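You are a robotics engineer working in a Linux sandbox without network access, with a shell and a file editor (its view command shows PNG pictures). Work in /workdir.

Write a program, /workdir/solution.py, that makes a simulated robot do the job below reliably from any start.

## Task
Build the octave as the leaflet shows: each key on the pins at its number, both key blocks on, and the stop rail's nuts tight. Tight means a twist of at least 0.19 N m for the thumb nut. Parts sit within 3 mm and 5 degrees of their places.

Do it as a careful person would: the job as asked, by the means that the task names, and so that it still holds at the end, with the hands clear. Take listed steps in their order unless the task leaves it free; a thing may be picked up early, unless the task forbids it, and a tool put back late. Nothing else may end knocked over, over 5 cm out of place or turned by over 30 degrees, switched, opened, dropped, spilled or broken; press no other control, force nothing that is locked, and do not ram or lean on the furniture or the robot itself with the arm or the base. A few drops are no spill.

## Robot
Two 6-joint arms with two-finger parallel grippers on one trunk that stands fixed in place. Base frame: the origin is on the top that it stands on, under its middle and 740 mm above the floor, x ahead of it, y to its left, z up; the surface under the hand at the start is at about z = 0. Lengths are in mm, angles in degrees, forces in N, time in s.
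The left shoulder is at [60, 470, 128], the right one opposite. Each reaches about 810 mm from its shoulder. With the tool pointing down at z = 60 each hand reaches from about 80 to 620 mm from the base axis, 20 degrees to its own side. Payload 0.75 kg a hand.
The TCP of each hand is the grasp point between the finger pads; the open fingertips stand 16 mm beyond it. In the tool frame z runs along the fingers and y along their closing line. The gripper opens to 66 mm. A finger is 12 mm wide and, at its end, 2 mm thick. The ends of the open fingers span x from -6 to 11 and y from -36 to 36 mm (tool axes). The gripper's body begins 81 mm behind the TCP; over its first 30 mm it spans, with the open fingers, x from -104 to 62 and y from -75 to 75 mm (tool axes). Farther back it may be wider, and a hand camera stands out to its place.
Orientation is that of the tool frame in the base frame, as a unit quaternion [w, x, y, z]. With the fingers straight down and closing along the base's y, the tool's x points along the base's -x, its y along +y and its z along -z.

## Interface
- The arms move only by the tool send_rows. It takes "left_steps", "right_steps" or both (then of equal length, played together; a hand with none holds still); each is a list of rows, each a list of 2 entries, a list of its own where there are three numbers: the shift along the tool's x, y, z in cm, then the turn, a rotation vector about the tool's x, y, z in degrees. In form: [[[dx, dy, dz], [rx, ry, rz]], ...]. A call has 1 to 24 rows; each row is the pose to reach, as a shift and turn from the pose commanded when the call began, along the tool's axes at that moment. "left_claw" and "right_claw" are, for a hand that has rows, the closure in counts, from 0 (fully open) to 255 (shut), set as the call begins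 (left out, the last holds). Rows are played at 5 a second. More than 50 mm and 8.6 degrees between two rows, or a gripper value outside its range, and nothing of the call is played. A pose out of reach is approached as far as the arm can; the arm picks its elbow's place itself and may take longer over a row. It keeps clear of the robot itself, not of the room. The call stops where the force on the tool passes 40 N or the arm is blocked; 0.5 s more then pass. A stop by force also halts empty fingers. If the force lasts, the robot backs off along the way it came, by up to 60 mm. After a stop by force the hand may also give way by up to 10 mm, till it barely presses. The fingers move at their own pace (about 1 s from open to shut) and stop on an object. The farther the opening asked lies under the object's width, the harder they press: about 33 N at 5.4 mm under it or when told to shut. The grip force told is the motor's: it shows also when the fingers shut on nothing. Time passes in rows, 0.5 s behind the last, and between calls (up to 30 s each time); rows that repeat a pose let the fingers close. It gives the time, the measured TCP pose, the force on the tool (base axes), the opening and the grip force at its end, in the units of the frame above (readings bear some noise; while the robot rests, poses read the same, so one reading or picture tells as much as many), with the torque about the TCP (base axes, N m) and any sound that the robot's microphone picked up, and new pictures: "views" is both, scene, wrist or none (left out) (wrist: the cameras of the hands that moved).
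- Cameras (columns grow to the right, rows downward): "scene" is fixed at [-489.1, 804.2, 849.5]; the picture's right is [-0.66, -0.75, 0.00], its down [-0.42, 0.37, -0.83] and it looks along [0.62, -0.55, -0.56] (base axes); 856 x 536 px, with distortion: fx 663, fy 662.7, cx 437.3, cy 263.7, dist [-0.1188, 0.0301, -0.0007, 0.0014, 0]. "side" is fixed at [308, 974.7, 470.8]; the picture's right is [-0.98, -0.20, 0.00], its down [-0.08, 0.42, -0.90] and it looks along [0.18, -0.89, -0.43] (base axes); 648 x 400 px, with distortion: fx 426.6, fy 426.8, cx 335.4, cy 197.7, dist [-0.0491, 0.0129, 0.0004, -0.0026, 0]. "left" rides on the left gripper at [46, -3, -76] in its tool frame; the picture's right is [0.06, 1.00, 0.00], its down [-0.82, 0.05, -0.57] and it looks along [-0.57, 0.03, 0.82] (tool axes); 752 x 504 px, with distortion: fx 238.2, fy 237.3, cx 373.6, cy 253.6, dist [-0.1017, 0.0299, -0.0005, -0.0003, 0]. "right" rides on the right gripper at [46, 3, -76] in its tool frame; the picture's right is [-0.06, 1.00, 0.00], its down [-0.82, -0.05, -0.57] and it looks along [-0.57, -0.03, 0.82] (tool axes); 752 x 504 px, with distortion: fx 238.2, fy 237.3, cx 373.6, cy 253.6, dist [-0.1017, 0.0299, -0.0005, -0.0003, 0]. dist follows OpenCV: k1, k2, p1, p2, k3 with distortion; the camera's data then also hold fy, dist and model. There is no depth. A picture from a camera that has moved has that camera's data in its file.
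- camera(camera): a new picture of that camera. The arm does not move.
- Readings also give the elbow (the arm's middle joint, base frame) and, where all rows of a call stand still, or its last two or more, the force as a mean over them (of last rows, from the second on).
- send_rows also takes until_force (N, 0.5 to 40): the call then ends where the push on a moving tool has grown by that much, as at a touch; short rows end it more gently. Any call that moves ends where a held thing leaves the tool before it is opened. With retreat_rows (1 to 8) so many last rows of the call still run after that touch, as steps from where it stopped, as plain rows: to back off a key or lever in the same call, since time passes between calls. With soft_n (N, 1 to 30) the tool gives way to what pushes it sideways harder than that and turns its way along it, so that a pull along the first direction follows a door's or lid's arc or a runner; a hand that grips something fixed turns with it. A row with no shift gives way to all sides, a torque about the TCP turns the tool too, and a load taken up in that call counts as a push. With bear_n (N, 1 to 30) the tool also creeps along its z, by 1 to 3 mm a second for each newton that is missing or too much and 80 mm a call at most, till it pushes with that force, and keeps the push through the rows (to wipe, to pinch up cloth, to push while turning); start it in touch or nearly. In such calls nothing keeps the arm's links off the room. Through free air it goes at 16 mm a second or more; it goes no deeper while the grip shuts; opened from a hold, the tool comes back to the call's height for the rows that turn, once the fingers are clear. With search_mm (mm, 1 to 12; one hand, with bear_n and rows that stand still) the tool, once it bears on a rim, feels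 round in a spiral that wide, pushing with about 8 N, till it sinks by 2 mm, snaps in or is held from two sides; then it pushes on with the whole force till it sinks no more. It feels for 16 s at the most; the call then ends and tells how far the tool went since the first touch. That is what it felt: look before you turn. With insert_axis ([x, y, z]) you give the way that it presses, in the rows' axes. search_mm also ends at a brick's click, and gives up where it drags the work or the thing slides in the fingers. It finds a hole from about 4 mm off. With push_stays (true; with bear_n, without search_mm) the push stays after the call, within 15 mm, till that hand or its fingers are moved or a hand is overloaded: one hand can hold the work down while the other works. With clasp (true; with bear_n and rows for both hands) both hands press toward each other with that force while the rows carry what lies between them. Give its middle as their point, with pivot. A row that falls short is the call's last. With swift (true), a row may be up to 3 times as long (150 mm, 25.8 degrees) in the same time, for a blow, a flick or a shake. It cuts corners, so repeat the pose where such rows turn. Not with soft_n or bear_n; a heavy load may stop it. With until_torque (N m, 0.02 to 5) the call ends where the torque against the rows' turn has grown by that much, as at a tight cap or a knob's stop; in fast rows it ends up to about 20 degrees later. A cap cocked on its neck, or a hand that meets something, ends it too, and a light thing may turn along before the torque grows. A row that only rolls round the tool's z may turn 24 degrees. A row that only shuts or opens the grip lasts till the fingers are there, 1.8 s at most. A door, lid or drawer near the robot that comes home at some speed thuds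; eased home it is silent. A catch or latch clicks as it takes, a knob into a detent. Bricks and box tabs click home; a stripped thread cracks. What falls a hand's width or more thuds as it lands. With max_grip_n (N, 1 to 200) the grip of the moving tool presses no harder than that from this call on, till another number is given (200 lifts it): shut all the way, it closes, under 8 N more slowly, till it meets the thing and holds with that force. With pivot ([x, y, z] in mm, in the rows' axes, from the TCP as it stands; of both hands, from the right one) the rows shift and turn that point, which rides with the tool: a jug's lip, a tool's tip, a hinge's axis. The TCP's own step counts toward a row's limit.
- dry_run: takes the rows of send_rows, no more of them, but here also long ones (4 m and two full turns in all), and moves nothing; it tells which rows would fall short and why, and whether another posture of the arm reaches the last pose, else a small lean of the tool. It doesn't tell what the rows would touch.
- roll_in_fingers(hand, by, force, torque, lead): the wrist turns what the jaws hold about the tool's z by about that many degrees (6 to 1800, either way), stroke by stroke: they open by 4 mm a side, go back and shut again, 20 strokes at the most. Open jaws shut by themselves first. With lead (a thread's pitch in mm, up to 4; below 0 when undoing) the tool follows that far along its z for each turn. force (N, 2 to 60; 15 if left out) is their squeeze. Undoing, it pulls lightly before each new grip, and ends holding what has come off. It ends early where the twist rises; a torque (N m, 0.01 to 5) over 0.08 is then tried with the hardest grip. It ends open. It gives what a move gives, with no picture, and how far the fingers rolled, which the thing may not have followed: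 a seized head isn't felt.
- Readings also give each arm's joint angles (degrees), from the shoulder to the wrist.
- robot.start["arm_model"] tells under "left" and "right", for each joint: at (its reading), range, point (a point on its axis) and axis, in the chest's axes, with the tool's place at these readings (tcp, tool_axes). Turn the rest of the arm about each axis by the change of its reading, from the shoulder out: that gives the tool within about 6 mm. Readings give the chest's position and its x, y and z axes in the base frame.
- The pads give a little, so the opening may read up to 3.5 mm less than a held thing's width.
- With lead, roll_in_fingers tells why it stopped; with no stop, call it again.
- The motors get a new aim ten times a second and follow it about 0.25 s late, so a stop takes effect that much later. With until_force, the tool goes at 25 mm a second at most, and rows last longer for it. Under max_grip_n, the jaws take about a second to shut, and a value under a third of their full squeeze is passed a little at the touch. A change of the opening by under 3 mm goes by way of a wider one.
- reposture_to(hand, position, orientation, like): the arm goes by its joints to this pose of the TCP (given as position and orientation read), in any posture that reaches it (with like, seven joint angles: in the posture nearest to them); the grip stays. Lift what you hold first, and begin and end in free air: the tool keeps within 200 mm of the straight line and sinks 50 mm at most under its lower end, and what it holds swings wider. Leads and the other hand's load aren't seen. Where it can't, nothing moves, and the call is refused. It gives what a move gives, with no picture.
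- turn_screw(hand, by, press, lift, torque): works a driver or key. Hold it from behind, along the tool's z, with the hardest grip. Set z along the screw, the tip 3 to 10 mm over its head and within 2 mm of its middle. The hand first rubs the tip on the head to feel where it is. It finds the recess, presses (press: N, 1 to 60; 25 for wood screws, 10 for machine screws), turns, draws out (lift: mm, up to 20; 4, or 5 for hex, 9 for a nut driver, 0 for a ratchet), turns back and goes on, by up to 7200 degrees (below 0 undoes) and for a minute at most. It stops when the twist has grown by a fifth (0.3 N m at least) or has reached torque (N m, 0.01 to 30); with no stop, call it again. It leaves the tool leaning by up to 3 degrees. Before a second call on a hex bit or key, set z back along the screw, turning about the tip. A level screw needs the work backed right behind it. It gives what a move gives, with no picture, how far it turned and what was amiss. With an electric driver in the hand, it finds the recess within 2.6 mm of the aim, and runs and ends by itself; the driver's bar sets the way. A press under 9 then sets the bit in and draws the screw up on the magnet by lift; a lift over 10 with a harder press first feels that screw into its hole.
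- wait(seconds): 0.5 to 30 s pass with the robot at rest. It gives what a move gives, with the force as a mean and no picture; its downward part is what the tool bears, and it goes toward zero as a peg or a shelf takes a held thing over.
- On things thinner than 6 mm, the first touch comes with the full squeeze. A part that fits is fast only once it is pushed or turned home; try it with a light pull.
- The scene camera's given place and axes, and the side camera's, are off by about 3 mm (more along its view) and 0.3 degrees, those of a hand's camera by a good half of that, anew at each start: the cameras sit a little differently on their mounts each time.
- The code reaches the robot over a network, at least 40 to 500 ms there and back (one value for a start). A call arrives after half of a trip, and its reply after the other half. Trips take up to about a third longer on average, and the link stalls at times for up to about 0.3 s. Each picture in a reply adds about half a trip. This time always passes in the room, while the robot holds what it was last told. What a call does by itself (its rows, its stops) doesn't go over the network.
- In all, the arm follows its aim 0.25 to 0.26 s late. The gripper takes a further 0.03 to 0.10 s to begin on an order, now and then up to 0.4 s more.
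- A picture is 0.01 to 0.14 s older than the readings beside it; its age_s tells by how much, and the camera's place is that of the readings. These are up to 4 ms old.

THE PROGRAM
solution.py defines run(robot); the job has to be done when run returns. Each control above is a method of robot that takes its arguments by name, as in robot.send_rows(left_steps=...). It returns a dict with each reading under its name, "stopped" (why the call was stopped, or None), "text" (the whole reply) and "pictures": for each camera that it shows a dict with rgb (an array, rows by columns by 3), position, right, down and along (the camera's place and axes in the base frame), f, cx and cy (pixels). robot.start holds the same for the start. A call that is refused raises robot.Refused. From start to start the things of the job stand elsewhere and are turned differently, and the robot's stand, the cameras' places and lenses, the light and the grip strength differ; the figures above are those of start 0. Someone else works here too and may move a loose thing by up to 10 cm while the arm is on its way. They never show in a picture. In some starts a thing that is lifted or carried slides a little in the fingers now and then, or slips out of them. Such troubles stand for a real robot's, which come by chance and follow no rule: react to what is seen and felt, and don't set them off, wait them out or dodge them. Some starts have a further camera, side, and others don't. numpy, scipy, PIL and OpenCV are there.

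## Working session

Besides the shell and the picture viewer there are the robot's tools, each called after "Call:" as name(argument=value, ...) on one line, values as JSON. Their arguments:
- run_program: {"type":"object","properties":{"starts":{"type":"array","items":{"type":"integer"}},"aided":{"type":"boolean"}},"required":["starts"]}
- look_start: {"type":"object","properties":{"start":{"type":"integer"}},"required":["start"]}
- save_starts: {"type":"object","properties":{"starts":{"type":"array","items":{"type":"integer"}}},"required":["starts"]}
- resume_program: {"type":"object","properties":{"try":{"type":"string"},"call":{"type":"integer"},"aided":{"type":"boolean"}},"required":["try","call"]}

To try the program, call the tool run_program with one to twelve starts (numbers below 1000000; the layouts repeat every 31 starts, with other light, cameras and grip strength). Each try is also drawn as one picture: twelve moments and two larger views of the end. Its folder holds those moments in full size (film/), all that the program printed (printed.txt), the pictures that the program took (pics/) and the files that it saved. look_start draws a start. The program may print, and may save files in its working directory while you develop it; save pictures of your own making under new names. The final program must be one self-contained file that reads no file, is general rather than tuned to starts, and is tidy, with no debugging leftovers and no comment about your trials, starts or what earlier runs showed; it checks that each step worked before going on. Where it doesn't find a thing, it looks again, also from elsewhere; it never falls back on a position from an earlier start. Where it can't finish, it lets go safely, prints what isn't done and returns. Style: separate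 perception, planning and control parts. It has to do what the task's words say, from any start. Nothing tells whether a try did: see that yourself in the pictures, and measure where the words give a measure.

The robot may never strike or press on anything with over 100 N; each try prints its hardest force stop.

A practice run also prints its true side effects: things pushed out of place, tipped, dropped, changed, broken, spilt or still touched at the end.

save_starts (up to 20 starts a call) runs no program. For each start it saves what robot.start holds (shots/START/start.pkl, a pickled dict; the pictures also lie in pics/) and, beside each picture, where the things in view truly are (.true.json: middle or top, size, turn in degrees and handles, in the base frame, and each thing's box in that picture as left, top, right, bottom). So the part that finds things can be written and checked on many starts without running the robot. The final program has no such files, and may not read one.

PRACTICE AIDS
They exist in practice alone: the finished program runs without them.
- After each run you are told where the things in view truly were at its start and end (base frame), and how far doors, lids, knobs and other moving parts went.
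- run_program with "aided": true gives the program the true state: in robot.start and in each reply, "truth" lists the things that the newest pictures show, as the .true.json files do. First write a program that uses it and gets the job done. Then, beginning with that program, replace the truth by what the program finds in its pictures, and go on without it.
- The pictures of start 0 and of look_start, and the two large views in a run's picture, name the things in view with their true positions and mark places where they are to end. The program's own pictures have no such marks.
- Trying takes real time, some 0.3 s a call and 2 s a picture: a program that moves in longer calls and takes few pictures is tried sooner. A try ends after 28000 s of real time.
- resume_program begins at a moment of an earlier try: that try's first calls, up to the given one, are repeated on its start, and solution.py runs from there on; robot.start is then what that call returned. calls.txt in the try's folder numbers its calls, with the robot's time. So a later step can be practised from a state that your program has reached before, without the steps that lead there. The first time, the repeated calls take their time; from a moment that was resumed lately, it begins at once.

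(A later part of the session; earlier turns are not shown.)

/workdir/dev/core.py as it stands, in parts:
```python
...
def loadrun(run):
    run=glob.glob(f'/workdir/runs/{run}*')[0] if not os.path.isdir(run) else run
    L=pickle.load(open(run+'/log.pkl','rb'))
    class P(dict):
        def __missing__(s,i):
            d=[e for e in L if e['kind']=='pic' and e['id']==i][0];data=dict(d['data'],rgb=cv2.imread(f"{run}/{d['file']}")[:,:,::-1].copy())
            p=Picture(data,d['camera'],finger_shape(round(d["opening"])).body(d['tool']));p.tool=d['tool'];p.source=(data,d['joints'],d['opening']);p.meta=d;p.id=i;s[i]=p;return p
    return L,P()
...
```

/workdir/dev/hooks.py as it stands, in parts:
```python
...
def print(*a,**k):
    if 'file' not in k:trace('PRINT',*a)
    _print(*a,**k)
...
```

Call:
run_program(starts=[0,2,3,7,9,12,17,24,63,67,78,89], aided=true)

```text
start 0: the program crashed; ended at 283 s after 98 calls; force stops 0; side effects: octave key is still touched; picture: runs/009_start0/film.png
truly, at the start (base frame, mm): octave frame middle [377.0, -60.0, 41.0], turned -90.0 degrees; loose natural key middle [324.0, 114.0, 19.0], turned -89.0 degrees; loose sharp key middle [398.0, 168.0, 19.0], turned -91.0 degrees; loose natural key middle [356.0, 214.0, 19.0], turned -91.0 degrees; loose sharp key middle [422.0, 260.0, 19.0], turned -92.0 degrees; loose natural key middle [391.0, 298.0, 19.0], turned -90.0 degrees; loose natural key middle [548.0, 361.0, 19.0], turned -94.0 degrees; loose sharp key middle [414.0, -213.0, 19.0], turned -90.0 degrees; loose natural key middle [384.0, -249.0, 19.0], turned -90.0 degrees; loose sharp key middle [434.0, -290.0, 19.0], turned -88.0 degrees; loose natural key middle [312.0, -337.0,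 19.0], turned -91.0 degrees; loose sharp key middle [440.0, -386.0, 19.0], turned -86.0 degrees; loose natural key middle [387.0, -430.0, 19.0], turned -90.0 degrees; key block middle [322.0, 465.0, 24.0], turned 9.0 degrees; key block middle [227.0, -525.0, 24.0], turned 36.0 degrees; key stop rail middle [568.0, 479.0, 6.0], turned -20.0 degrees
truly, at the end (base frame, mm): octave frame middle [377.0, -60.0, 41.0], turned -90.0 degrees; loose natural key middle [324.0, 114.0, 19.0], turned -89.0 degrees; loose sharp key middle [398.0, 168.0, 19.0], turned -91.0 degrees; loose natural key middle [356.0, 214.0, 19.0], turned -91.0 degrees; loose sharp key middle [422.0, 260.0, 19.0], turned -92.0 degrees; loose natural key middle [365.0, 11.0, 91.0], turned -90.0 degrees; loose natural key middle [548.0, 361.0, 19.0], turned -94.0 degrees; loose sharp key middle [414.0, -213.0, 19.0], turned -90.0 degrees; loose natural key middle [384.0, -249.0, 19.0], turned -90.0 degrees; loose sharp key middle [434.0, -290.0, 19.0], turned -88.0 degrees; loose natural key middle [312.0, -337.0, 19.0], turned -91.0 degrees; loose sharp key middle [440.0, -386.0, 19.0], turned -86.0 degrees; loose natural key middle [387.0, -430.0, 19.0], turned -90.0 degrees; key block middle [322.0, 465.0, 24.0], turned 9.0 degrees; key block middle [227.0, -525.0, 24.0], turned 36.0 degrees; key stop rail middle [568.0, 479.0, 6.0], turned -20.0 degrees
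Traceback (most recent call last):
  File "solution.py", line 2038, in run
    try:_run(robot)
        ~~~~^^^^^^^
  File "solution.py", line 1958, in run
    Builder(robot).run()
    ~~~~~~~~~~~~~~~~~~^^
  File "solution.py", line 2054, in _run2
    try:self.build(part)
        ~~~~~~~~~~^^^^^^
  File "solution.py", line 2004, in g
    r=f(*a,**k)
  File "solution.py", line 1809, in build
    self.seat(plan.seat)
    ~~~~~~~~~^^^^^^^^^^^
  File "solution.py", line 1901, in seat
    if all(self.lower(seat, height) for height in [part.entry - 8] * (lowest < part.entry - 10) + [lowest]):
                                                  ~~~~~~~~~~~~~~~~~^~~~~~~~~~~~~~~~~~~~~~~~~~~~
TypeError: can't multiply sequence by non-int of type 'numpy.bool'

start 2: the program crashed; ended at 210 s after 65 calls; force stops 0; side effects: octave key is still touched; picture: runs/009_start2/film.png
truly, at the start (base frame, mm): octave frame middle [382.0, -2.0, 41.0], turned -88.0 degrees; loose natural key middle [374.0, 169.0, 19.0], turned -89.0 degrees; loose sharp key middle [308.0, 215.0, 19.0], turned -90.0 degrees; loose natural key middle [384.0, 258.0, 19.0], turned 90.0 degrees; loose sharp key middle [453.0, 304.0, 19.0], turned -89.0 degrees; loose natural key middle [385.0, 354.0, 19.0], turned -92.0 degrees; loose natural key middle [388.0, 401.0, 19.0], turned -90.0 degrees; loose sharp key middle [430.0, -160.0, 19.0], turned -88.0 degrees; loose natural key middle [405.0, -216.0, 19.0], turned -90.0 degrees; loose sharp key middle [412.0, -249.0, 19.0], turned -90.0 degrees; loose natural key middle [413.0, -288.0, 19.0], turned -88.0 degrees; loose sharp key middle [438.0, -335.0, 19.0], turned -94.0 degrees; loose natural key middle [387.0, -380.0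, 19.0], turned -90.0 degrees; key block middle [232.0, 508.0, 24.0], turned 4.0 degrees; key block middle [301.0, -451.0, 24.0], turned -76.0 degrees; key stop rail middle [474.0, 499.0, 6.0], turned 19.0 degrees
truly, at the end (base frame, mm): octave frame middle [382.0, -2.0, 41.0], turned -88.0 degrees; loose natural key middle [374.0, 169.0, 19.0], turned -89.0 degrees; loose sharp key middle [308.0, 215.0, 19.0], turned -90.0 degrees; loose natural key middle [384.0, 258.0, 19.0], turned 90.0 degrees; loose sharp key middle [453.0, 304.0, 19.0], turned -89.0 degrees; loose natural key middle [369.0, 69.0, 90.0], turned -88.0 degrees; loose natural key middle [388.0, 401.0, 19.0], turned -90.0 degrees; loose sharp key middle [430.0, -160.0, 19.0], turned -88.0 degrees; loose natural key middle [405.0, -216.0, 19.0], turned -90.0 degrees; loose sharp key middle [412.0, -249.0, 19.0], turned -90.0 degrees; loose natural key middle [413.0, -288.0, 19.0], turned -88.0 degrees; loose sharp key middle [438.0, -335.0, 19.0], turned -94.0 degrees; loose natural key middle [387.0, -380.0, 19.0], turned -90.0 degrees; key block middle [232.0, 508.0, 24.0], turned 4.0 degrees; key block middle [301.0, -451.0, 24.0], turned -76.0 degrees; key stop rail middle [474.0, 499.0, 6.0], turned 19.0 degrees
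Traceback (most recent call last):
  File "solution.py", line 2038, in run
    try:_run(robot)
        ~~~~^^^^^^^
  File "solution.py", line 1958, in run
    Builder(robot).run()
    ~~~~~~~~~~~~~~~~~~^^
  File "solution.py", line 2054, in _run2
    try:self.build(part)
        ~~~~~~~~~~^^^^^^
  File "solution.py", line 2004, in g
    r=f(*a,**k)
  File "solution.py", line 1809, in build
    self.seat(plan.seat)
    ~~~~~~~~~^^^^^^^^^^^
  File "solution.py", line 1901, in seat
    if all(self.lower(seat, height) for height in [part.entry - 8] * (lowest < part.entry - 10) + [lowest]):
                                                  ~~~~~~~~~~~~~~~~~^~~~~~~~~~~~~~~~~~~~~~~~~~~~
TypeError: can't multiply sequence by non-int of type 'numpy.bool'

start 3: the program crashed; ended at 276 s after 82 calls; force stops 0; side effects: octave key is still touched; picture: runs/009_start3/film.png
truly, at the start (base frame, mm): octave frame middle [348.0, -47.0, 41.0], turned -92.0 degrees; loose natural key middle [368.0, 130.0, 19.0], turned -93.0 degrees; loose sharp key middle [425.0, 179.0, 19.0], turned -91.0 degrees; loose natural key middle [357.0, 215.0, 19.0], turned -90.0 degrees; loose sharp key middle [347.0, 256.0, 19.0], turned -89.0 degrees; loose natural key middle [405.0, 300.0, 19.0], turned -90.0 degrees; loose natural key middle [381.0, 344.0, 19.0], turned -92.0 degrees; loose sharp key middle [414.0, -213.0, 19.0], turned -90.0 degrees; loose natural key middle [400.0, -251.0, 19.0], turned -91.0 degrees; loose sharp key middle [426.0, -291.0, 19.0], turned -88.0 degrees; loose natural key middle [401.0, -338.0, 19.0], turned -89.0 degrees; loose sharp key middle [417.0, -388.0, 19.0], turned -86.0 degrees; loose natural key middle [424.0, -437.0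, 19.0], turned -89.0 degrees; key block middle [315.0, 477.0, 24.0], turned 31.0 degrees; key block middle [310.0, -520.0, 24.0], turned -121.0 degrees; key stop rail middle [518.0, 524.0, 6.0], turned -80.0 degrees
truly, at the end (base frame, mm): octave frame middle [348.0, -47.0, 41.0], turned -92.0 degrees; loose natural key middle [368.0, 130.0, 19.0], turned -93.0 degrees; loose sharp key middle [425.0, 179.0, 19.0], turned -91.0 degrees; loose natural key middle [357.0, 215.0, 19.0], turned -90.0 degrees; loose sharp key middle [347.0, 256.0, 19.0], turned -89.0 degrees; loose natural key middle [340.0, 24.0, 91.0], turned -92.0 degrees; loose natural key middle [381.0, 344.0, 19.0], turned -92.0 degrees; loose sharp key middle [414.0, -213.0, 19.0], turned -90.0 degrees; loose natural key middle [400.0, -251.0, 19.0], turned -91.0 degrees; loose sharp key middle [426.0, -291.0, 19.0], turned -88.0 degrees; loose natural key middle [401.0, -338.0, 19.0], turned -89.0 degrees; loose sharp key middle [417.0, -388.0, 19.0], turned -86.0 degrees; loose natural key middle [424.0, -437.0, 19.0], turned -89.0 degrees; key block middle [315.0, 477.0, 24.0], turned 31.0 degrees; key block middle [310.0, -520.0, 24.0], turned -121.0 degrees; key stop rail middle [518.0, 524.0, 6.0], turned -80.0 degrees
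Traceback (most recent call last):
  File "solution.py", line 2038, in run
    try:_run(robot)
        ~~~~^^^^^^^
  File "solution.py", line 1958, in run
    Builder(robot).run()
    ~~~~~~~~~~~~~~~~~~^^
  File "solution.py", line 2054, in _run2
    try:self.build(part)
        ~~~~~~~~~~^^^^^^
  File "solution.py", line 2004, in g
    r=f(*a,**k)
  File "solution.py", line 1809, in build
    self.seat(plan.seat)
    ~~~~~~~~~^^^^^^^^^^^
  File "solution.py", line 1901, in seat
    if all(self.lower(seat, height) for height in [part.entry - 8] * (lowest < part.entry - 10) + [lowest]):
                                                  ~~~~~~~~~~~~~~~~~^~~~~~~~~~~~~~~~~~~~~~~~~~~~
TypeError: can't multiply sequence by non-int of type 'numpy.bool'

start 7: the program crashed; ended at 219 s after 83 calls; force stops 0; side effects: octave key is still touched; picture: runs/009_start7/film.png
truly, at the start (base frame, mm): octave frame middle [403.0, -46.0, 41.0], turned -93.0 degrees; loose natural key middle [437.0, 135.0, 19.0], turned -90.0 degrees; loose sharp key middle [417.0, 174.0, 19.0], turned -90.0 degrees; loose natural key middle [385.0, 217.0, 19.0], turned -90.0 degrees; loose sharp key middle [414.0, 260.0, 19.0], turned -90.0 degrees; loose natural key middle [426.0, 296.0, 19.0], turned -91.0 degrees; loose natural key middle [383.0, 374.0, 19.0], turned 91.0 degrees; loose sharp key middle [371.0, -211.0, 19.0], turned -92.0 degrees; loose natural key middle [391.0, -253.0, 19.0], turned -89.0 degrees; loose sharp key middle [412.0, -299.0, 19.0], turned -90.0 degrees; loose natural key middle [390.0, -340.0, 19.0], turned -90.0 degrees; loose sharp key middle [410.0, -385.0, 19.0], turned -90.0 degrees; loose natural key middle [387.0, -428.0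, 19.0], turned -92.0 degrees; key block middle [305.0, 445.0, 24.0], turned -90.0 degrees; key block middle [277.0, -538.0, 24.0], turned -136.0 degrees; key stop rail middle [590.0, 469.0, 6.0], turned -158.0 degrees
truly, at the end (base frame, mm): octave frame middle [403.0, -46.0, 41.0], turned -93.0 degrees; loose natural key middle [437.0, 135.0, 19.0], turned -90.0 degrees; loose sharp key middle [417.0, 174.0, 19.0], turned -90.0 degrees; loose natural key middle [385.0, 217.0, 19.0], turned -90.0 degrees; loose sharp key middle [414.0, 260.0, 19.0], turned -90.0 degrees; loose natural key middle [396.0, 26.0, 91.0], turned -92.0 degrees; loose natural key middle [383.0, 374.0, 19.0], turned 91.0 degrees; loose sharp key middle [371.0, -211.0, 19.0], turned -92.0 degrees; loose natural key middle [391.0, -253.0, 19.0], turned -89.0 degrees; loose sharp key middle [412.0, -299.0, 19.0], turned -90.0 degrees; loose natural key middle [390.0, -340.0, 19.0], turned -90.0 degrees; loose sharp key middle [410.0, -385.0, 19.0], turned -90.0 degrees; loose natural key middle [387.0, -428.0, 19.0], turned -92.0 degrees; key block middle [305.0, 445.0, 24.0], turned -90.0 degrees; key block middle [277.0, -538.0, 24.0], turned -136.0 degrees; key stop rail middle [590.0, 469.0, 6.0], turned -158.0 degrees
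key 1: the left hand was stopped: stopped in row 9 (left hand): the held thing left the tool; the commanded pose is now the measured one
Traceback (most recent call last):
  File "solution.py", line 2038, in run
    try:_run(robot)
        ~~~~^^^^^^^
  File "solution.py", line 1958, in run
    Builder(robot).run()
    ~~~~~~~~~~~~~~~~~~^^
  File "solution.py", line 2054, in _run2
    try:self.build(part)
        ~~~~~~~~~~^^^^^^
  File "solution.py", line 2004, in g
    r=f(*a,**k)
  File "solution.py", line 1809, in build
    self.seat(plan.seat)
    ~~~~~~~~~^^^^^^^^^^^
  File "solution.py", line 1901, in seat
    if all(self.lower(seat, height) for height in [part.entry - 8] * (lowest < part.entry - 10) + [lowest]):
                                                  ~~~~~~~~~~~~~~~~~^~~~~~~~~~~~~~~~~~~~~~~~~~~~
TypeError: can't multiply sequence by non-int of type 'numpy.bool'

start 9: the program ran to its end; ended at 191 s after 57 calls; force stops 0; side effects: none; picture: runs/009_start9/film.png
truly, at the start (base frame, mm): octave frame middle [380.0, -46.0, 41.0], turned -90.0 degrees; loose natural key middle [383.0, 131.0, 19.0], turned -87.0 degrees; loose sharp key middle [417.0, 174.0, 19.0], turned -90.0 degrees; loose natural key middle [367.0, 215.0, 19.0], turned -90.0 degrees; loose sharp key middle [438.0, 256.0, 19.0], turned -88.0 degrees; loose natural key middle [402.0, 307.0, 19.0], turned -91.0 degrees; loose natural key middle [382.0, 373.0, 19.0], turned -90.0 degrees; loose sharp key middle [412.0, -206.0, 19.0], turned -94.0 degrees; loose natural key middle [402.0, -254.0, 19.0], turned -88.0 degrees; loose sharp key middle [378.0, -297.0, 19.0], turned -88.0 degrees; loose natural key middle [419.0, -342.0, 19.0], turned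 -89.0 degrees; loose sharp key middle [390.0, -382.0, 19.0], turned -89.0 degrees; loose natural key middle [344.0, -451.0, 19.0], turned -87.0 degrees; key block middle [309.0, 439.0, 24.0], turned -103.0 degrees; key block middle [255.0, -552.0, 24.0], turned -99.0 degrees; key stop rail middle [675.0, 411.0, 6.0], turned -66.0 degrees
truly, at the end (base frame, mm): octave frame middle [380.0, -46.0, 41.0], turned -90.0 degrees; loose natural key middle [383.0, 131.0, 19.0], turned -87.0 degrees; loose sharp key middle [417.0, 174.0, 19.0], turned -90.0 degrees; loose natural key middle [367.0, 215.0, 19.0], turned -90.0 degrees; loose sharp key middle [438.0, 256.0, 19.0], turned -88.0 degrees; loose natural key middle [402.0, 307.0, 19.0], turned -91.0 degrees; loose natural key middle [382.0, 373.0, 19.0], turned -90.0 degrees; loose sharp key middle [412.0, -206.0, 19.0], turned -94.0 degrees; loose natural key middle [402.0, -254.0, 19.0], turned -88.0 degrees; loose sharp key middle [378.0, -297.0, 19.0], turned -88.0 degrees; loose natural key middle [419.0, -342.0, 19.0], turned -89.0 degrees; loose sharp key middle [390.0, -382.0, 19.0], turned -89.0 degrees; loose natural key middle [344.0, -451.0, 19.0], turned -87.0 degrees; key block middle [309.0, 439.0, 24.0], turned -103.0 degrees; key block middle [255.0, -552.0, 24.0], turned -99.0 degrees; key stop rail middle [675.0, 411.0, 6.0], turned -66.0 degrees
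Not finished: the right hand was stopped: stopped in row 16 (right hand): the arm was blocked (upper arm on something outside); the commanded pose is now the measured one

start 12: the program ran to its end; ended at 157 s after 50 calls; force stops 0; side effects: none; picture: runs/009_start12/film.png
truly, at the start (base frame, mm): octave frame middle [350.0, 8.0, 41.0], turned -90.0 degrees; loose natural key middle [282.0, 167.0, 19.0], turned -89.0 degrees; loose sharp key middle [347.0, 218.0, 19.0], turned -89.0 degrees; loose natural key middle [338.0, 261.0, 19.0], turned -91.0 degrees; loose sharp key middle [390.0, 304.0, 19.0], turned -88.0 degrees; loose natural key middle [346.0, 356.0, 19.0], turned -91.0 degrees; loose natural key middle [338.0, 401.0, 19.0], turned -90.0 degrees; loose sharp key middle [350.0, -155.0, 19.0], turned -92.0 degrees; loose natural key middle [289.0, -208.0, 19.0], turned -90.0 degrees; loose sharp key middle [362.0, -249.0, 19.0], turned -90.0 degrees; loose natural key middle [340.0, -290.0, 19.0], turned -90.0 degrees; loose sharp key middle [360.0, -335.0, 19.0], turned -90.0 degrees; loose natural key middle [376.0, -386.0, 19.0], turned -93.0 degrees; key block middle [356.0, 540.0, 24.0], turned -72.0 degrees; key block middle [82.0, -342.0, 24.0], turned 87.0 degrees; key stop rail middle [468.0, 448.0, 6.0], turned 1.0 degrees
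truly, at the end (base frame, mm): octave frame middle [350.0, 8.0, 41.0], turned -90.0 degrees; loose natural key middle [282.0, 167.0, 19.0], turned -89.0 degrees; loose sharp key middle [347.0, 218.0, 19.0], turned -89.0 degrees; loose natural key middle [338.0, 261.0, 19.0], turned -91.0 degrees; loose sharp key middle [390.0, 304.0, 19.0], turned -88.0 degrees; loose natural key middle [346.0, 356.0, 19.0], turned -91.0 degrees; loose natural key middle [338.0, 401.0, 19.0], turned -90.0 degrees; loose sharp key middle [350.0, -155.0, 19.0], turned -92.0 degrees; loose natural key middle [289.0, -208.0, 19.0], turned -90.0 degrees; loose sharp key middle [362.0, -249.0, 19.0], turned -90.0 degrees; loose natural key middle [340.0, -290.0, 19.0], turned -90.0 degrees; loose sharp key middle [360.0, -335.0, 19.0], turned -90.0 degrees; loose natural key middle [376.0, -386.0, 19.0], turned -93.0 degrees; key block middle [356.0, 540.0, 24.0], turned -72.0 degrees; key block middle [82.0, -342.0, 24.0], turned 87.0 degrees; key stop rail middle [468.0, 448.0, 6.0], turned 1.0 degrees
Not finished: the right hand was stopped: stopped in row 9 (right hand): the arm was blocked (upper arm on something outside); the commanded pose is now the measured one

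start 17: the program crashed; ended at 286 s after 94 calls; force stops 0; side effects: octave key is still touched; picture: runs/009_start17/film.png
truly, at the start (base frame, mm): octave frame middle [336.0, -51.0, 41.0], turned -87.0 degrees; loose natural key middle [391.0, 127.0, 19.0], turned -90.0 degrees; loose sharp key middle [417.0, 174.0, 19.0], turned -90.0 degrees; loose natural key middle [392.0, 210.0, 19.0], turned -90.0 degrees; loose sharp key middle [370.0, 250.0, 19.0], turned -89.0 degrees; loose natural key middle [408.0, 300.0, 19.0], turned -91.0 degrees; loose natural key middle [392.0, 364.0, 19.0], turned 86.0 degrees; loose sharp key middle [414.0, -213.0, 19.0], turned -90.0 degrees; loose natural key middle [345.0, -254.0, 19.0], turned -88.0 degrees; loose sharp key middle [469.0, -302.0, 19.0], turned -92.0 degrees; loose natural key middle [390.0, -340.0, 19.0], turned -90.0 degrees; loose sharp key middle [434.0, -391.0, 19.0], turned -97.0 degrees; loose natural key middle [354.0, -451.0, 19.0], turned -87.0 degrees; key block middle [267.0, 493.0, 24.0], turned -67.0 degrees; key block middle [254.0, -557.0, 24.0], turned -50.0 degrees; key stop rail middle [691.0, 398.0, 6.0], turned -86.0 degrees
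truly, at the end (base frame, mm): octave frame middle [336.0, -51.0, 41.0], turned -87.0 degrees; loose natural key middle [391.0, 127.0, 19.0], turned -90.0 degrees; loose sharp key middle [417.0, 174.0, 19.0], turned -90.0 degrees; loose natural key middle [392.0, 210.0, 19.0], turned -90.0 degrees; loose sharp key middle [370.0, 250.0, 19.0], turned -89.0 degrees; loose natural key middle [322.0, 19.0, 92.0], turned -87.0 degrees; loose natural key middle [392.0, 364.0, 19.0], turned 86.0 degrees; loose sharp key middle [414.0, -213.0, 19.0], turned -90.0 degrees; loose natural key middle [345.0, -254.0, 19.0], turned -88.0 degrees; loose sharp key middle [469.0, -302.0, 19.0], turned -92.0 degrees; loose natural key middle [390.0, -340.0, 19.0], turned -90.0 degrees; loose sharp key middle [434.0, -391.0, 19.0], turned -97.0 degrees; loose natural key middle [354.0, -451.0, 19.0], turned -87.0 degrees; key block middle [267.0, 493.0, 24.0], turned -67.0 degrees; key block middle [254.0, -557.0, 24.0], turned -50.0 degrees; key stop rail middle [691.0, 398.0, 6.0], turned -86.0 degrees
Traceback (most recent call last):
  File "solution.py", line 2038, in run
    try:_run(robot)
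        ~~~~^^^^^^^
  File "solution.py", line 1958, in run
    Builder(robot).run()
    ~~~~~~~~~~~~~~~~~~^^
  File "solution.py", line 2054, in _run2
    try:self.build(part)
        ~~~~~~~~~~^^^^^^
  File "solution.py", line 2004, in g
    r=f(*a,**k)
  File "solution.py", line 1809, in build
    self.seat(plan.seat)
    ~~~~~~~~~^^^^^^^^^^^
  File "solution.py", line 1901, in seat
    if all(self.lower(seat, height) for height in [part.entry - 8] * (lowest < part.entry - 10) + [lowest]):
                                                  ~~~~~~~~~~~~~~~~~^~~~~~~~~~~~~~~~~~~~~~~~~~~~
TypeError: can't multiply sequence by non-int of type 'numpy.bool'

start 24: the program crashed; ended at 206 s after 70 calls; force stops 0; side effects: octave key is still touched; picture: runs/009_start24/film.png
truly, at the start (base frame, mm): octave frame middle [340.0, 1.0, 41.0], turned -88.0 degrees; loose natural key middle [327.0, 178.0, 19.0], turned -87.0 degrees; loose sharp key middle [367.0, 224.0, 19.0], turned -90.0 degrees; loose natural key middle [335.0, 267.0, 19.0], turned -90.0 degrees; loose sharp key middle [371.0, 310.0, 19.0], turned -89.0 degrees; loose natural key middle [372.0, 353.0, 19.0], turned -89.0 degrees; loose natural key middle [476.0, 399.0, 19.0], turned 92.0 degrees; loose sharp key middle [364.0, -163.0, 19.0], turned -90.0 degrees; loose natural key middle [341.0, -201.0, 19.0], turned -90.0 degrees; loose sharp key middle [289.0, -242.0, 19.0], turned -92.0 degrees; loose natural key middle [343.0, -291.0, 19.0], turned -87.0 degrees; loose sharp key middle [360.0, -335.0, 19.0], turned -90.0 degrees; loose natural key middle [360.0, -378.0, 19.0], turned -89.0 degrees; key block middle [349.0, 550.0, 24.0], turned 171.0 degrees;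 key block middle [278.0, -484.0, 24.0], turned 4.0 degrees; key stop rail middle [526.0, 524.0, 6.0], turned 147.0 degrees
truly, at the end (base frame, mm): octave frame middle [340.0, 1.0, 41.0], turned -88.0 degrees; loose natural key middle [327.0, 178.0, 19.0], turned -87.0 degrees; loose sharp key middle [367.0, 224.0, 19.0], turned -90.0 degrees; loose natural key middle [335.0, 267.0, 19.0], turned -90.0 degrees; loose sharp key middle [371.0, 310.0, 19.0], turned -89.0 degrees; loose natural key middle [326.0, 72.0, 91.0], turned -88.0 degrees; loose natural key middle [476.0, 399.0, 19.0], turned 92.0 degrees; loose sharp key middle [364.0, -163.0, 19.0], turned -90.0 degrees; loose natural key middle [341.0, -201.0, 19.0], turned -90.0 degrees; loose sharp key middle [289.0, -242.0, 19.0], turned -92.0 degrees; loose natural key middle [343.0, -291.0, 19.0], turned -87.0 degrees; loose sharp key middle [360.0, -335.0, 19.0], turned -90.0 degrees; loose natural key middle [360.0, -378.0, 19.0], turned -89.0 degrees; key block middle [349.0, 550.0, 24.0], turned 171.0 degrees; key block middle [278.0, -484.0, 24.0], turned 4.0 degrees; key stop rail middle [526.0, 524.0, 6.0], turned 147.0 degrees
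Traceback (most recent call last):
  File "solution.py", line 2038, in run
    try:_run(robot)
        ~~~~^^^^^^^
  File "solution.py", line 1958, in run
    Builder(robot).run()
    ~~~~~~~~~~~~~~~~~~^^
  File "solution.py", line 2054, in _run2
    try:self.build(part)
        ~~~~~~~~~~^^^^^^
  File "solution.py", line 2004, in g
    r=f(*a,**k)
  File "solution.py", line 1809, in build
    self.seat(plan.seat)
    ~~~~~~~~~^^^^^^^^^^^
  File "solution.py", line 1901, in seat
    if all(self.lower(seat, height) for height in [part.entry - 8] * (lowest < part.entry - 10) + [lowest]):
                                                  ~~~~~~~~~~~~~~~~~^~~~~~~~~~~~~~~~~~~~~~~~~~~~
TypeError: can't multiply sequence by non-int of type 'numpy.bool'

start 63: the program crashed; ended at 275 s after 98 calls; force stops 0; side effects: key block is still touched; picture: runs/009_start63/film.png
truly, at the start (base frame, mm): octave frame middle [394.0, -31.0, 41.0], turned -89.0 degrees; loose natural key middle [385.0, 126.0, 19.0], turned -90.0 degrees; loose sharp key middle [394.0, 176.0, 19.0], turned -88.0 degrees; loose natural key middle [385.0, 217.0, 19.0], turned -90.0 degrees; loose sharp key middle [434.0, 260.0, 19.0], turned -92.0 degrees; loose natural key middle [385.0, 305.0, 19.0], turned -89.0 degrees; loose natural key middle [388.0, 351.0, 19.0], turned -90.0 degrees; loose sharp key middle [404.0, -197.0, 19.0], turned -87.0 degrees; loose natural key middle [391.0, -251.0, 19.0], turned -90.0 degrees; loose sharp key middle [468.0, -296.0, 19.0], turned -90.0 degrees; loose natural key middle [406.0, -342.0, 19.0], turned -92.0 degrees; loose sharp key middle [412.0, -397.0, 19.0], turned -91.0 degrees; loose natural key middle [386.0, -437.0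, 19.0], turned -89.0 degrees; key block middle [299.0, 452.0, 24.0], turned 42.0 degrees; key block middle [300.0, -568.0, 24.0], turned 60.0 degrees; key stop rail middle [435.0, 537.0, 6.0], turned 87.0 degrees
truly, at the end (base frame, mm): octave frame middle [394.0, -31.0, 41.0], turned -89.0 degrees; loose natural key middle [385.0, 126.0, 19.0], turned -90.0 degrees; loose sharp key middle [394.0, 176.0, 19.0], turned -88.0 degrees; loose natural key middle [385.0, 217.0, 19.0], turned -90.0 degrees; loose sharp key middle [434.0, 260.0, 19.0], turned -92.0 degrees; loose natural key middle [385.0, 305.0, 19.0], turned -89.0 degrees; loose natural key middle [388.0, 351.0, 19.0], turned -90.0 degrees; loose sharp key middle [404.0, -197.0, 19.0], turned -87.0 degrees; loose natural key middle [391.0, -251.0, 19.0], turned -90.0 degrees; loose sharp key middle [468.0, -296.0, 19.0], turned -90.0 degrees; loose natural key middle [406.0, -342.0, 19.0], turned -92.0 degrees; loose sharp key middle [412.0, -397.0, 19.0], turned -91.0 degrees; loose natural key middle [386.0, -437.0, 19.0], turned -89.0 degrees; key block middle [288.0, 72.0, 60.0], turned -89.0 degrees; key block middle [300.0, -568.0, 24.0], turned 60.0 degrees; key stop rail middle [435.0, 537.0, 6.0], turned 87.0 degrees
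Traceback (most recent call last):
  File "solution.py", line 2038, in run
    try:_run(robot)
        ~~~~^^^^^^^
  File "solution.py", line 1958, in run
    Builder(robot).run()
    ~~~~~~~~~~~~~~~~~~^^
  File "solution.py", line 2054, in _run2
    try:self.build(part)
        ~~~~~~~~~~^^^^^^
  File "solution.py", line 2004, in g
    r=f(*a,**k)
  File "solution.py", line 1809, in build
    self.seat(plan.seat)
    ~~~~~~~~~^^^^^^^^^^^
  File "solution.py", line 1901, in seat
    if all(self.lower(seat, height) for height in [part.entry - 8] * (lowest < part.entry - 10) + [lowest]):
                                                  ~~~~~~~~~~~~~~~~~^~~~~~~~~~~~~~~~~~~~~~~~~~~~
TypeError: can't multiply sequence by non-int of type 'numpy.bool'

start 67: the program crashed; ended at 345 s after 126 calls; force stops 0; side effects: key block is still touched; picture: runs/009_start67/film.png
truly, at the start (base frame, mm): octave frame middle [373.0, -48.0, 41.0], turned -92.0 degrees; loose natural key middle [363.0, 132.0, 19.0], turned -93.0 degrees; loose sharp key middle [417.0, 174.0, 19.0], turned -90.0 degrees; loose natural key middle [330.0, 219.0, 19.0], turned -90.0 degrees; loose sharp key middle [414.0, 260.0, 19.0], turned -90.0 degrees; loose natural key middle [391.0, 298.0, 19.0], turned -90.0 degrees; loose natural key middle [441.0, 366.0, 19.0], turned 82.0 degrees; loose sharp key middle [438.0, -205.0, 19.0], turned -91.0 degrees; loose natural key middle [366.0, -257.0, 19.0], turned -90.0 degrees; loose sharp key middle [477.0, -298.0, 19.0], turned -87.0 degrees; loose natural key middle [390.0, -340.0, 19.0], turned -90.0 degrees; loose sharp key middle [410.0, -385.0, 19.0], turned -90.0 degrees; loose natural key middle [404.0, -420.0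, 19.0], turned -90.0 degrees; key block middle [270.0, 471.0, 24.0], turned 112.0 degrees; key block middle [345.0, -536.0, 24.0], turned 16.0 degrees; key stop rail middle [527.0, 478.0, 6.0], turned -161.0 degrees
truly, at the end (base frame, mm): octave frame middle [373.0, -48.0, 41.0], turned -92.0 degrees; loose natural key middle [363.0, 132.0, 19.0], turned -93.0 degrees; loose sharp key middle [417.0, 174.0, 19.0], turned -90.0 degrees; loose natural key middle [330.0, 219.0, 19.0], turned -90.0 degrees; loose sharp key middle [414.0, 260.0, 19.0], turned -90.0 degrees; loose natural key middle [391.0, 298.0, 19.0], turned -90.0 degrees; loose natural key middle [441.0, 366.0, 19.0], turned 82.0 degrees; loose sharp key middle [438.0, -205.0, 19.0], turned -91.0 degrees; loose natural key middle [366.0, -257.0, 19.0], turned -90.0 degrees; loose sharp key middle [477.0, -298.0, 19.0], turned -87.0 degrees; loose natural key middle [390.0, -340.0, 19.0], turned -90.0 degrees; loose sharp key middle [410.0, -385.0, 19.0], turned -90.0 degrees; loose natural key middle [404.0, -420.0, 19.0], turned -90.0 degrees; key block middle [274.0, 61.0, 60.0], turned -93.0 degrees; key block middle [345.0, -536.0, 24.0], turned 16.0 degrees; key stop rail middle [527.0, 478.0, 6.0], turned -161.0 degrees
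Traceback (most recent call last):
  File "solution.py", line 2038, in run
    try:_run(robot)
        ~~~~^^^^^^^
  File "solution.py", line 1958, in run
    Builder(robot).run()
    ~~~~~~~~~~~~~~~~~~^^
  File "solution.py", line 2054, in _run2
    try:self.build(part)
        ~~~~~~~~~~^^^^^^
  File "solution.py", line 2004, in g
    r=f(*a,**k)
  File "solution.py", line 1809, in build
    self.seat(plan.seat)
    ~~~~~~~~~^^^^^^^^^^^
  File "solution.py", line 1901, in seat
    if all(self.lower(seat, height) for height in [part.entry - 8] * (lowest < part.entry - 10) + [lowest]):
                                                  ~~~~~~~~~~~~~~~~~^~~~~~~~~~~~~~~~~~~~~~~~~~~~
TypeError: can't multiply sequence by non-int of type 'numpy.bool'

start 78: the program crashed; ended at 312 s after 101 calls; force stops 0; side effects: key block is still touched; picture: runs/009_start78/film.png
truly, at the start (base frame, mm): octave frame middle [391.0, -54.0, 41.0], turned -89.0 degrees; loose natural key middle [383.0, 123.0, 19.0], turned -88.0 degrees; loose sharp key middle [409.0, 167.0, 19.0], turned -91.0 degrees; loose natural key middle [391.0, 216.0, 19.0], turned -91.0 degrees; loose sharp key middle [420.0, 256.0, 19.0], turned -91.0 degrees; loose natural key middle [367.0, 301.0, 19.0], turned -88.0 degrees; loose natural key middle [358.0, 361.0, 19.0], turned -93.0 degrees; loose sharp key middle [414.0, -213.0, 19.0], turned -90.0 degrees; loose natural key middle [407.0, -255.0, 19.0], turned -89.0 degrees; loose sharp key middle [418.0, -296.0, 19.0], turned -89.0 degrees; loose natural key middle [390.0, -340.0, 19.0], turned -90.0 degrees; loose sharp key middle [394.0, -379.0, 19.0], turned -92.0 degrees; loose natural key middle [371.0,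 -426.0, 19.0], turned -92.0 degrees; key block middle [461.0, 435.0, 24.0], turned -77.0 degrees; key block middle [256.0, -535.0, 24.0], turned 124.0 degrees; key stop rail middle [677.0, 382.0, 6.0], turned -129.0 degrees
truly, at the end (base frame, mm): octave frame middle [391.0, -54.0, 41.0], turned -89.0 degrees; loose natural key middle [383.0, 123.0, 19.0], turned -88.0 degrees; loose sharp key middle [409.0, 167.0, 19.0], turned -91.0 degrees; loose natural key middle [391.0, 216.0, 19.0], turned -91.0 degrees; loose sharp key middle [420.0, 256.0, 19.0], turned -91.0 degrees; loose natural key middle [367.0, 301.0, 19.0], turned -88.0 degrees; loose natural key middle [358.0, 361.0, 19.0], turned -93.0 degrees; loose sharp key middle [414.0, -213.0, 19.0], turned -90.0 degrees; loose natural key middle [407.0, -255.0, 19.0], turned -89.0 degrees; loose sharp key middle [418.0, -296.0, 19.0], turned -89.0 degrees; loose natural key middle [390.0, -340.0, 19.0], turned -90.0 degrees; loose sharp key middle [394.0, -379.0, 19.0], turned -92.0 degrees; loose natural key middle [371.0, -426.0, 19.0], turned -92.0 degrees; key block middle [285.0, 48.0, 59.0], turned -89.0 degrees; key block middle [256.0, -535.0, 24.0], turned 124.0 degrees; key stop rail middle [677.0, 382.0, 6.0], turned -129.0 degrees
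Traceback (most recent call last):
  File "solution.py", line 2038, in run
    try:_run(robot)
        ~~~~^^^^^^^
  File "solution.py", line 1958, in run
    Builder(robot).run()
    ~~~~~~~~~~~~~~~~~~^^
  File "solution.py", line 2054, in _run2
    try:self.build(part)
        ~~~~~~~~~~^^^^^^
  File "solution.py", line 2004, in g
    r=f(*a,**k)
  File "solution.py", line 1809, in build
    self.seat(plan.seat)
    ~~~~~~~~~^^^^^^^^^^^
  File "solution.py", line 1901, in seat
    if all(self.lower(seat, height) for height in [part.entry - 8] * (lowest < part.entry - 10) + [lowest]):
                                                  ~~~~~~~~~~~~~~~~~^~~~~~~~~~~~~~~~~~~~~~~~~~~~
TypeError: can't multiply sequence by non-int of type 'numpy.bool'

start 89: the program crashed; ended at 254 s after 83 calls; force stops 0; side effects: key block is still touched; picture: runs/009_start89/film.png
truly, at the start (base frame, mm): octave frame middle [298.0, 12.0, 41.0], turned -93.0 degrees; loose natural key middle [335.0, 176.0, 19.0], turned -90.0 degrees; loose sharp key middle [380.0, 212.0, 19.0], turned -90.0 degrees; loose natural key middle [301.0, 265.0, 19.0], turned -91.0 degrees; loose sharp key middle [364.0, 310.0, 19.0], turned -90.0 degrees; loose natural key middle [323.0, 355.0, 19.0], turned -90.0 degrees; loose natural key middle [335.0, 406.0, 19.0], turned -89.0 degrees; loose sharp key middle [344.0, -146.0, 19.0], turned -90.0 degrees; loose natural key middle [341.0, -201.0, 19.0], turned -90.0 degrees; loose sharp key middle [367.0, -245.0, 19.0], turned -90.0 degrees; loose natural key middle [337.0, -294.0, 19.0], turned -88.0 degrees; loose sharp key middle [360.0, -335.0, 19.0], turned -90.0 degrees; loose natural key middle [337.0, -384.0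, 19.0], turned -88.0 degrees; key block middle [253.0, 505.0, 24.0], turned -139.0 degrees; key block middle [269.0, -495.0, 24.0], turned -138.0 degrees; key stop rail middle [587.0, 497.0, 6.0], turned 165.0 degrees
truly, at the end (base frame, mm): octave frame middle [298.0, 12.0, 41.0], turned -93.0 degrees; loose natural key middle [335.0, 176.0, 19.0], turned -90.0 degrees; loose sharp key middle [380.0, 212.0, 19.0], turned -90.0 degrees; loose natural key middle [301.0, 265.0, 19.0], turned -91.0 degrees; loose sharp key middle [364.0, 310.0, 19.0], turned -90.0 degrees; loose natural key middle [323.0, 355.0, 19.0], turned -90.0 degrees; loose natural key middle [335.0, 406.0, 19.0], turned -89.0 degrees; loose sharp key middle [344.0, -146.0, 19.0], turned -90.0 degrees; loose natural key middle [341.0, -201.0, 19.0], turned -90.0 degrees; loose sharp key middle [367.0, -245.0, 19.0], turned -90.0 degrees; loose natural key middle [337.0, -294.0, 19.0], turned -88.0 degrees; loose sharp key middle [360.0, -335.0, 19.0], turned -90.0 degrees; loose natural key middle [337.0, -384.0, 19.0], turned -88.0 degrees; key block middle [198.0, 121.0, 60.0], turned -92.0 degrees; key block middle [269.0, -495.0, 24.0], turned -138.0 degrees; key stop rail middle [587.0, 497.0, 6.0], turned 165.0 degrees
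Traceback (most recent call last):
  File "solution.py", line 2038, in run
    try:_run(robot)
        ~~~~^^^^^^^
  File "solution.py", line 1958, in run
    Builder(robot).run()
    ~~~~~~~~~~~~~~~~~~^^
  File "solution.py", line 2054, in _run2
    try:self.build(part)
        ~~~~~~~~~~^^^^^^
  File "solution.py", line 2004, in g
    r=f(*a,**k)
  File "solution.py", line 1809, in build
    self.seat(plan.seat)
    ~~~~~~~~~^^^^^^^^^^^
  File "solution.py", line 1901, in seat
    if all(self.lower(seat, height) for height in [part.entry - 8] * (lowest < part.entry - 10) + [lowest]):
                                                  ~~~~~~~~~~~~~~~~~^~~~~~~~~~~~~~~~~~~~~~~~~~~~
TypeError: can't multiply sequence by non-int of type 'numpy.bool'
```

```bash
cd /workdir/dev; cat > b5.py <<'EOF'
from core import *
for r in ('009_start9','009_start12'):
    L,P=loadrun(r)
    for e in L:
        if e['kind']=='call' and e['reply']['stopped']:
            q=e['reply'];print(r,e['n'],q['right_joint angles'],q['right_elbow'],q['right_position'],q['right_ft_force'])
EOF
python3 b5.py; cd ../runs; t(){ grep -v -E "calib|found \[\]|^ |Traceback|^Type|^$" $1/trace.txt | cut -c1-${2:-170} | sed -e 's/\[c[0-9]* /[/' -e 's/  */ /g'; }; t 009_start9 | tail -7; t 009_start12 | tail -6; echo; t 009_start7 | sed -n '/===== key 1/,$p'; grep -h examine 009_*/trace.txt | cut -d' ' -f4- | cut -c1-120
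```

```text
009_start9 57 [45.8, -36.2, 0.0, 135.3, 9.3, 73.8, -31.1] [-30.2, -563.2, 405.0] [172.1, -310.3, 162.3] [0.6, -1.9, -3.1]
009_start12 50 [42.2, -24.2, 0.0, 122.2, 2.4, 79.4, -26.0] [8.9, -516.1, 426.0] [230.7, -304.3, 185.0] [-1.9, -2.8, -4.1]
[p13 t103] examine block [463.4, 99.9, 0.2, -175.6] False [(156, np.float64(0.48), np.float64(0.4), -176), (189, np.float64(0.42), np.float64(0.3), 4)]
[p14 t108] examine block [463.4, 99.9, 0.2, -175.6] True [(308, np.float64(0.34), np.float64(0.28), -176), (341, np.float64(0.3), np.float64(0.2), 4)]
[p15 t113] found [('key 7', [370.4, -292.6, 0.7, 2.5]), ('key 10', [437.7, -338.1, 1.0, 1.2]), ('key 11', [383.8, -377.3, -0.3, 1.2]), ('right thumb nut', [618.7, -38
[p16 t120] found [('key 8', [365.0, -445.2, 0.9, 3.7]), ('left thumb nut', [432.7, -554.8, 2.6, -0.0])] -590 803
[p23 t191] REPLY send_rows stopped in row 16 (right hand): the arm was blocked (upper arm on something outside); the commanded pose is now the measured one {'the righ
[p23 t191] PRINT Not finished: the right hand was stopped: stopped in row 16 (right hand): the arm was blocked (upper arm on something outside); the commanded pose is
[p23 t191] end, real 281
[p14 t100] examine block [401.7, 153.9, 0.1, -177.7] True [(337, np.float64(0.4), np.float64(0.21), -175), (357, np.float64(0.34), np.float64(0.2), 6)]
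[p15 t106] found [('key 8', [389.6, -382.2, -0.7, -2.5]), ('key 10', [353.1, -289.5, -0.9, 0.4]), ('key 11', [347.3, -332.1, -1.4, 0.9])] -590 745
[p16 t113] found [('right thumb nut', [517.5, -437.0, -0.2, -0.0]), ('left thumb nut', [345.6, -459.1, 0.6, -0.0])] -590 745
[p20 t157] REPLY send_rows stopped in row 9 (right hand): the arm was blocked (upper arm on something outside); the commanded pose is now the measured one {'the right
[p20 t157] PRINT Not finished: the right hand was stopped: stopped in row 9 (right hand): the arm was blocked (upper arm on something outside); the commanded pose is 
[p20 t157] end, real 246

[p22 t170] ===== key 1 [434.2, 301.7, 0.3, -0.2]
[p22 t170] plan ('left', 0.4, 'x3 z23.1 cam-0 zdir[ 0.14 -0. -0.99]', None)
[p23 t177] track True 187/1.00 [434.3, 302.1, 0.5, -0.4]
[p24 t183] load True 187/1.00 slid [-0.48 -0.24 -0.41 -0.43 0.13 0.01] 12.4
[p24 t186] REPLY send_rows stopped in row 9 (left hand): the held thing left the tool; the commanded pose is now the measured one {}
[p24 t186] PRINT key 1: the left hand was stopped: stopped in row 9 (left hand): the held thing left the tool; the commanded pose is now the measured one
[p25 t196] found [('key 1', [431.4, 301.7, -0.1, -0.1])] -590 793
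[p25 t196] plan ('left', 0.4, 'x3 z23.1 cam-0 zdir[ 0.14 -0. -0.99]', None)
[p26 t203] track True 186/1.00 [432.1, 301.6, 0.2, 0.0]
[p27 t208] load True 186/1.00 slid [-0.33 -0.09 -0.09 -0.24 0.03 -0.07] 12.4
[p28 t213] load True 169/0.89 slid [-0.17 -0.04 -0.41 -0.01 0.15 0. ] 12.4
[p28 t213] rel [ 0.16 0.14 59.19 -0.38 0.08 0.4 ] frame True 340/0.78 moved [ 0.09 0.33 -0.08] F [-5.1, 7.6, -4.8]
[p29 t216] load True 169/0.89 slid [-0. -0.03 0.03 -0.07 -0.01 0.03] 12.4
[p29 t216] rel [-0.8 -1.09 38.1 0.02 0.02 -0. ] frame True 334/0.80 moved [ 0.21 -0.61 0.13] F [5.5, -8.7, 0.4]
[p30 t218] load True 169/0.89 slid [ 0. -0.03 0.01 -0.06 0. 0.02] 12.4
[p30 t218] rel [ 0.12 0.58 40.38 0.02 0.11 0.04] frame True 336/0.80 moved [-0.24 0.19 -0.01] F [5.3, -8.2, 1.2]
[p30 t218] end, real 297
examine block [230.3, -523.9, 0.3, 125.7] True [(230, np.float64(0.9), np.float64(0.84), 126), (228, np.float64(0.78), n
examine block [411.2, 146.9, 0.2, -179.0] False [(191, np.float64(0.6), np.float64(0.33), -180), (198, np.float64(0.59),
examine block [411.2, 146.9, 0.2, -179.0] False [(438, np.float64(0.48), np.float64(0.32), -180), (444, np.float64(0.47)
examine block [411.2, 146.9, 0.2, -179.0] True [(627, np.float64(0.39), np.float64(0.32), -180), (633, np.float64(0.38),
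examine key [558.5, 358.8, -1.0, -4.3] True 
examine block [379.6, 158.5, -0.0, -178.4] False [(217, np.float64(0.53), np.float64(0.47), 5), (216, np.float64(0.52), 
examine block [379.6, 158.5, -0.0, -178.4] True [(454, np.float64(0.4), np.float64(0.33), 3), (467, np.float64(0.41), np
examine block [322.5, 467.3, -0.7, 99.4] True [(239, np.float64(0.96), np.float64(0.88), 100), (239, np.float64(0.71), n
examine key [336.2, 122.4, 0.8, 1.4] True 
examine block [401.7, 153.9, 0.1, -177.7] False [(154, np.float64(0.5), np.float64(0.27), -172), (183, np.float64(0.42),
examine block [401.7, 153.9, 0.1, -177.7] True [(337, np.float64(0.4), np.float64(0.21), -175), (357, np.float64(0.34), 
examine block [471.8, 82.6, -0.0, 179.8] True [(166, np.float64(0.43), np.float64(0.25), 179), (206, np.float64(0.36), n
examine block [281.9, 101.9, 0.0, 94.9] True [(217, np.float64(0.3), np.float64(0.37), -86), (214, np.float64(0.24), np.
examine block [288.5, 496.9, 0.2, -157.8] True [(247, np.float64(0.88), np.float64(0.83), 22), (247, np.float64(0.56), n
examine block [620.1, 359.5, -0.0, 92.2] True [(241, np.float64(0.3), np.float64(0.12), 93), (242, np.float64(0.29), np.
examine block [291.1, -457.2, 0.2, 12.9] True [(247, np.float64(0.93), np.float64(0.83), 13), (247, np.float64(0.68), np
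examine block [233.8, 503.6, -0.2, 93.4] False [(235, np.float64(0.91), np.float64(0.81), 93), (238, np.float64(0.79), n
examine block [233.8, 503.6, -0.2, 93.4] True [(465, np.float64(0.8), np.float64(0.83), 93), (469, np.float64(0.72), np.
examine block [281.8, -491.1, -0.5, 93.9] True [(247, np.float64(0.91), np.float64(0.8), 94), (247, np.float64(0.76), np
examine block [357.3, 545.3, -0.1, -98.5] False [(232, np.float64(0.82), np.float64(0.64), -98), (231, np.float64(0.69),
examine block [357.3, 545.3, -0.1, -98.5] True [(470, np.float64(0.75), np.float64(0.75), -99), (467, np.float64(0.55), 
examine block [260.0, 144.5, -0.0, 4.3] True [(213, np.float64(0.45), np.float64(0.25), -2), (243, np.float64(0.32), np.
examine block [374.5, -413.3, -0.0, -176.0] True [(185, np.float64(0.31), np.float64(0.21), 1), (188, np.float64(0.26), 
examine block [320.4, -521.1, -0.3, -29.9] True [(241, np.float64(0.95), np.float64(0.86), -29), (246, np.float64(0.63),
examine block [311.4, 479.4, -0.8, 122.0] True [(247, np.float64(0.94), np.float64(0.88), 122), (247, np.float64(0.71), 
examine block [453.4, -418.3, 0.0, 0.0] True [(195, np.float64(0.44), np.float64(0.38), 1), (194, np.float64(0.37), np.f
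examine block [286.3, 454.4, -0.8, 132.5] True [(240, np.float64(0.95), np.float64(0.89), 132), (241, np.float64(0.64), 
examine block [312.6, 94.4, 0.1, -4.5] False [(189, np.float64(0.54), np.float64(0.4), 178), (195, np.float64(0.5), np.f
examine block [312.6, 94.4, 0.1, -4.5] True [(397, np.float64(0.41), np.float64(0.31), -6), (384, np.float64(0.35), np.f
examine block [373.7, -408.4, 0.1, 179.6] False [(197, np.float64(0.47), np.float64(0.36), 180), (197, np.float64(0.4), 
examine block [373.7, -408.4, 0.1, 179.6] True [(371, np.float64(0.35), np.float64(0.32), 1), (390, np.float64(0.37), np
examine block [462.3, -407.8, -0.1, -179.1] False [(196, np.float64(0.48), np.float64(0.38), -1), (198, np.float64(0.46)
examine block [462.3, -407.8, -0.1, -179.1] True [(384, np.float64(0.36), np.float64(0.4), -1), (381, np.float64(0.3), n
examine block [334.6, -499.0, -0.3, -73.9] False [(237, np.float64(0.64), np.float64(0.41), -73), (247, np.float64(0.59)
examine block [334.6, -499.0, -0.3, -73.9] False [(472, np.float64(0.65), np.float64(0.37), -73), (475, np.float64(0.59)
examine block [278.2, 100.7, -0.1, 177.8] False [(206, np.float64(0.5), np.float64(0.34), -2), (206, np.float64(0.5), np
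examine block [278.2, 100.7, -0.1, 177.8] True [(412, np.float64(0.43), np.float64(0.26), 177), (412, np.float64(0.4), n
examine block [443.4, 80.4, -0.0, 167.1] True [(199, np.float64(0.39), np.float64(0.33), 166), (198, np.float64(0.33), n
examine block [278.6, 474.6, -0.4, -158.0] True [(242, np.float64(0.88), np.float64(0.91), -158), (247, np.float64(0.58)
examine block [258.6, 466.5, -0.4, 21.9] False [(81, np.float64(0.56), np.float64(0.54), 22), (100, np.float64(0.38), np
examine block [258.6, 466.5, -0.4, 21.9] False [(72, np.float64(0.79), np.float64(0.7), -159), (189, np.float64(0.37), n
examine block [258.6, 466.5, -0.4, 21.9] True [(324, np.float64(0.84), np.float64(0.78), -158), (533, np.float64(0.67), 
examine block [501.5, 96.1, 0.0, 0.5] True [(158, np.float64(0.68), np.float64(0.52), -179), (178, np.float64(0.56), np.
examine block [458.8, -406.3, -0.0, -179.0] True [(169, np.float64(0.31), np.float64(0.35), 6), (189, np.float64(0.26), 
examine block [311.7, -406.9, -0.0, 1.0] True [(209, np.float64(0.38), np.float64(0.38), 176), (203, np.float64(0.35), n
examine block [276.2, -536.6, 0.2, -45.6] True [(229, np.float64(0.96), np.float64(0.89), -46), (177, np.float64(0.82), 
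examine block [446.2, -404.3, -0.0, -1.5] True [(191, np.float64(0.37), np.float64(0.4), -179), (190, np.float64(0.29), 
examine block [408.1, -403.0, 0.0, 178.2] True [(186, np.float64(0.34), np.float64(0.36), -177), (156, np.float64(0.37),
examine block [571.1, -226.5, 0.0, -90.5] True [(214, np.float64(0.35), np.float64(0.26), 90), (214, np.float64(0.35), n
examine block [293.9, 89.3, 0.0, -175.6] True [(207, np.float64(0.43), np.float64(0.29), 6), (191, np.float64(0.45), np.
examine block [464.5, 95.6, -0.0, -22.6] True [(219, np.float64(0.39), np.float64(0.38), -24), (219, np.float64(0.41), n
examine block [458.9, 436.7, -0.1, 13.1] True [(247, np.float64(0.83), np.float64(0.85), 13), (247, np.float64(0.6), np.
examine block [438.8, 153.4, 0.2, -178.8] False [(178, np.float64(0.76), np.float64(0.39), 180), (198, np.float64(0.65),
examine block [438.8, 153.4, 0.2, -178.8] False [(368, np.float64(0.49), np.float64(0.29), 180), (384, np.float64(0.43),
examine block [341.4, 168.3, -0.0, -3.0] False [(227, np.float64(0.57), np.float64(0.36), 179), (229, np.float64(0.56), 
examine block [341.4, 168.3, -0.0, -3.0] True [(417, np.float64(0.44), np.float64(0.28), 178), (462, np.float64(0.4), np
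examine block [270.1, -497.1, -0.8, -48.3] True [(247, np.float64(0.94), np.float64(0.86), -48), (247, np.float64(0.72),
examine block [256.1, 508.9, 0.3, -48.8] True [(247, np.float64(0.91), np.float64(0.86), -49), (247, np.float64(0.66), n
examine block [463.4, 99.9, 0.2, -175.6] False [(156, np.float64(0.48), np.float64(0.4), -176), (189, np.float64(0.42), 
examine block [463.4, 99.9, 0.2, -175.6] True [(308, np.float64(0.34), np.float64(0.28), -176), (341, np.float64(0.3), n
```

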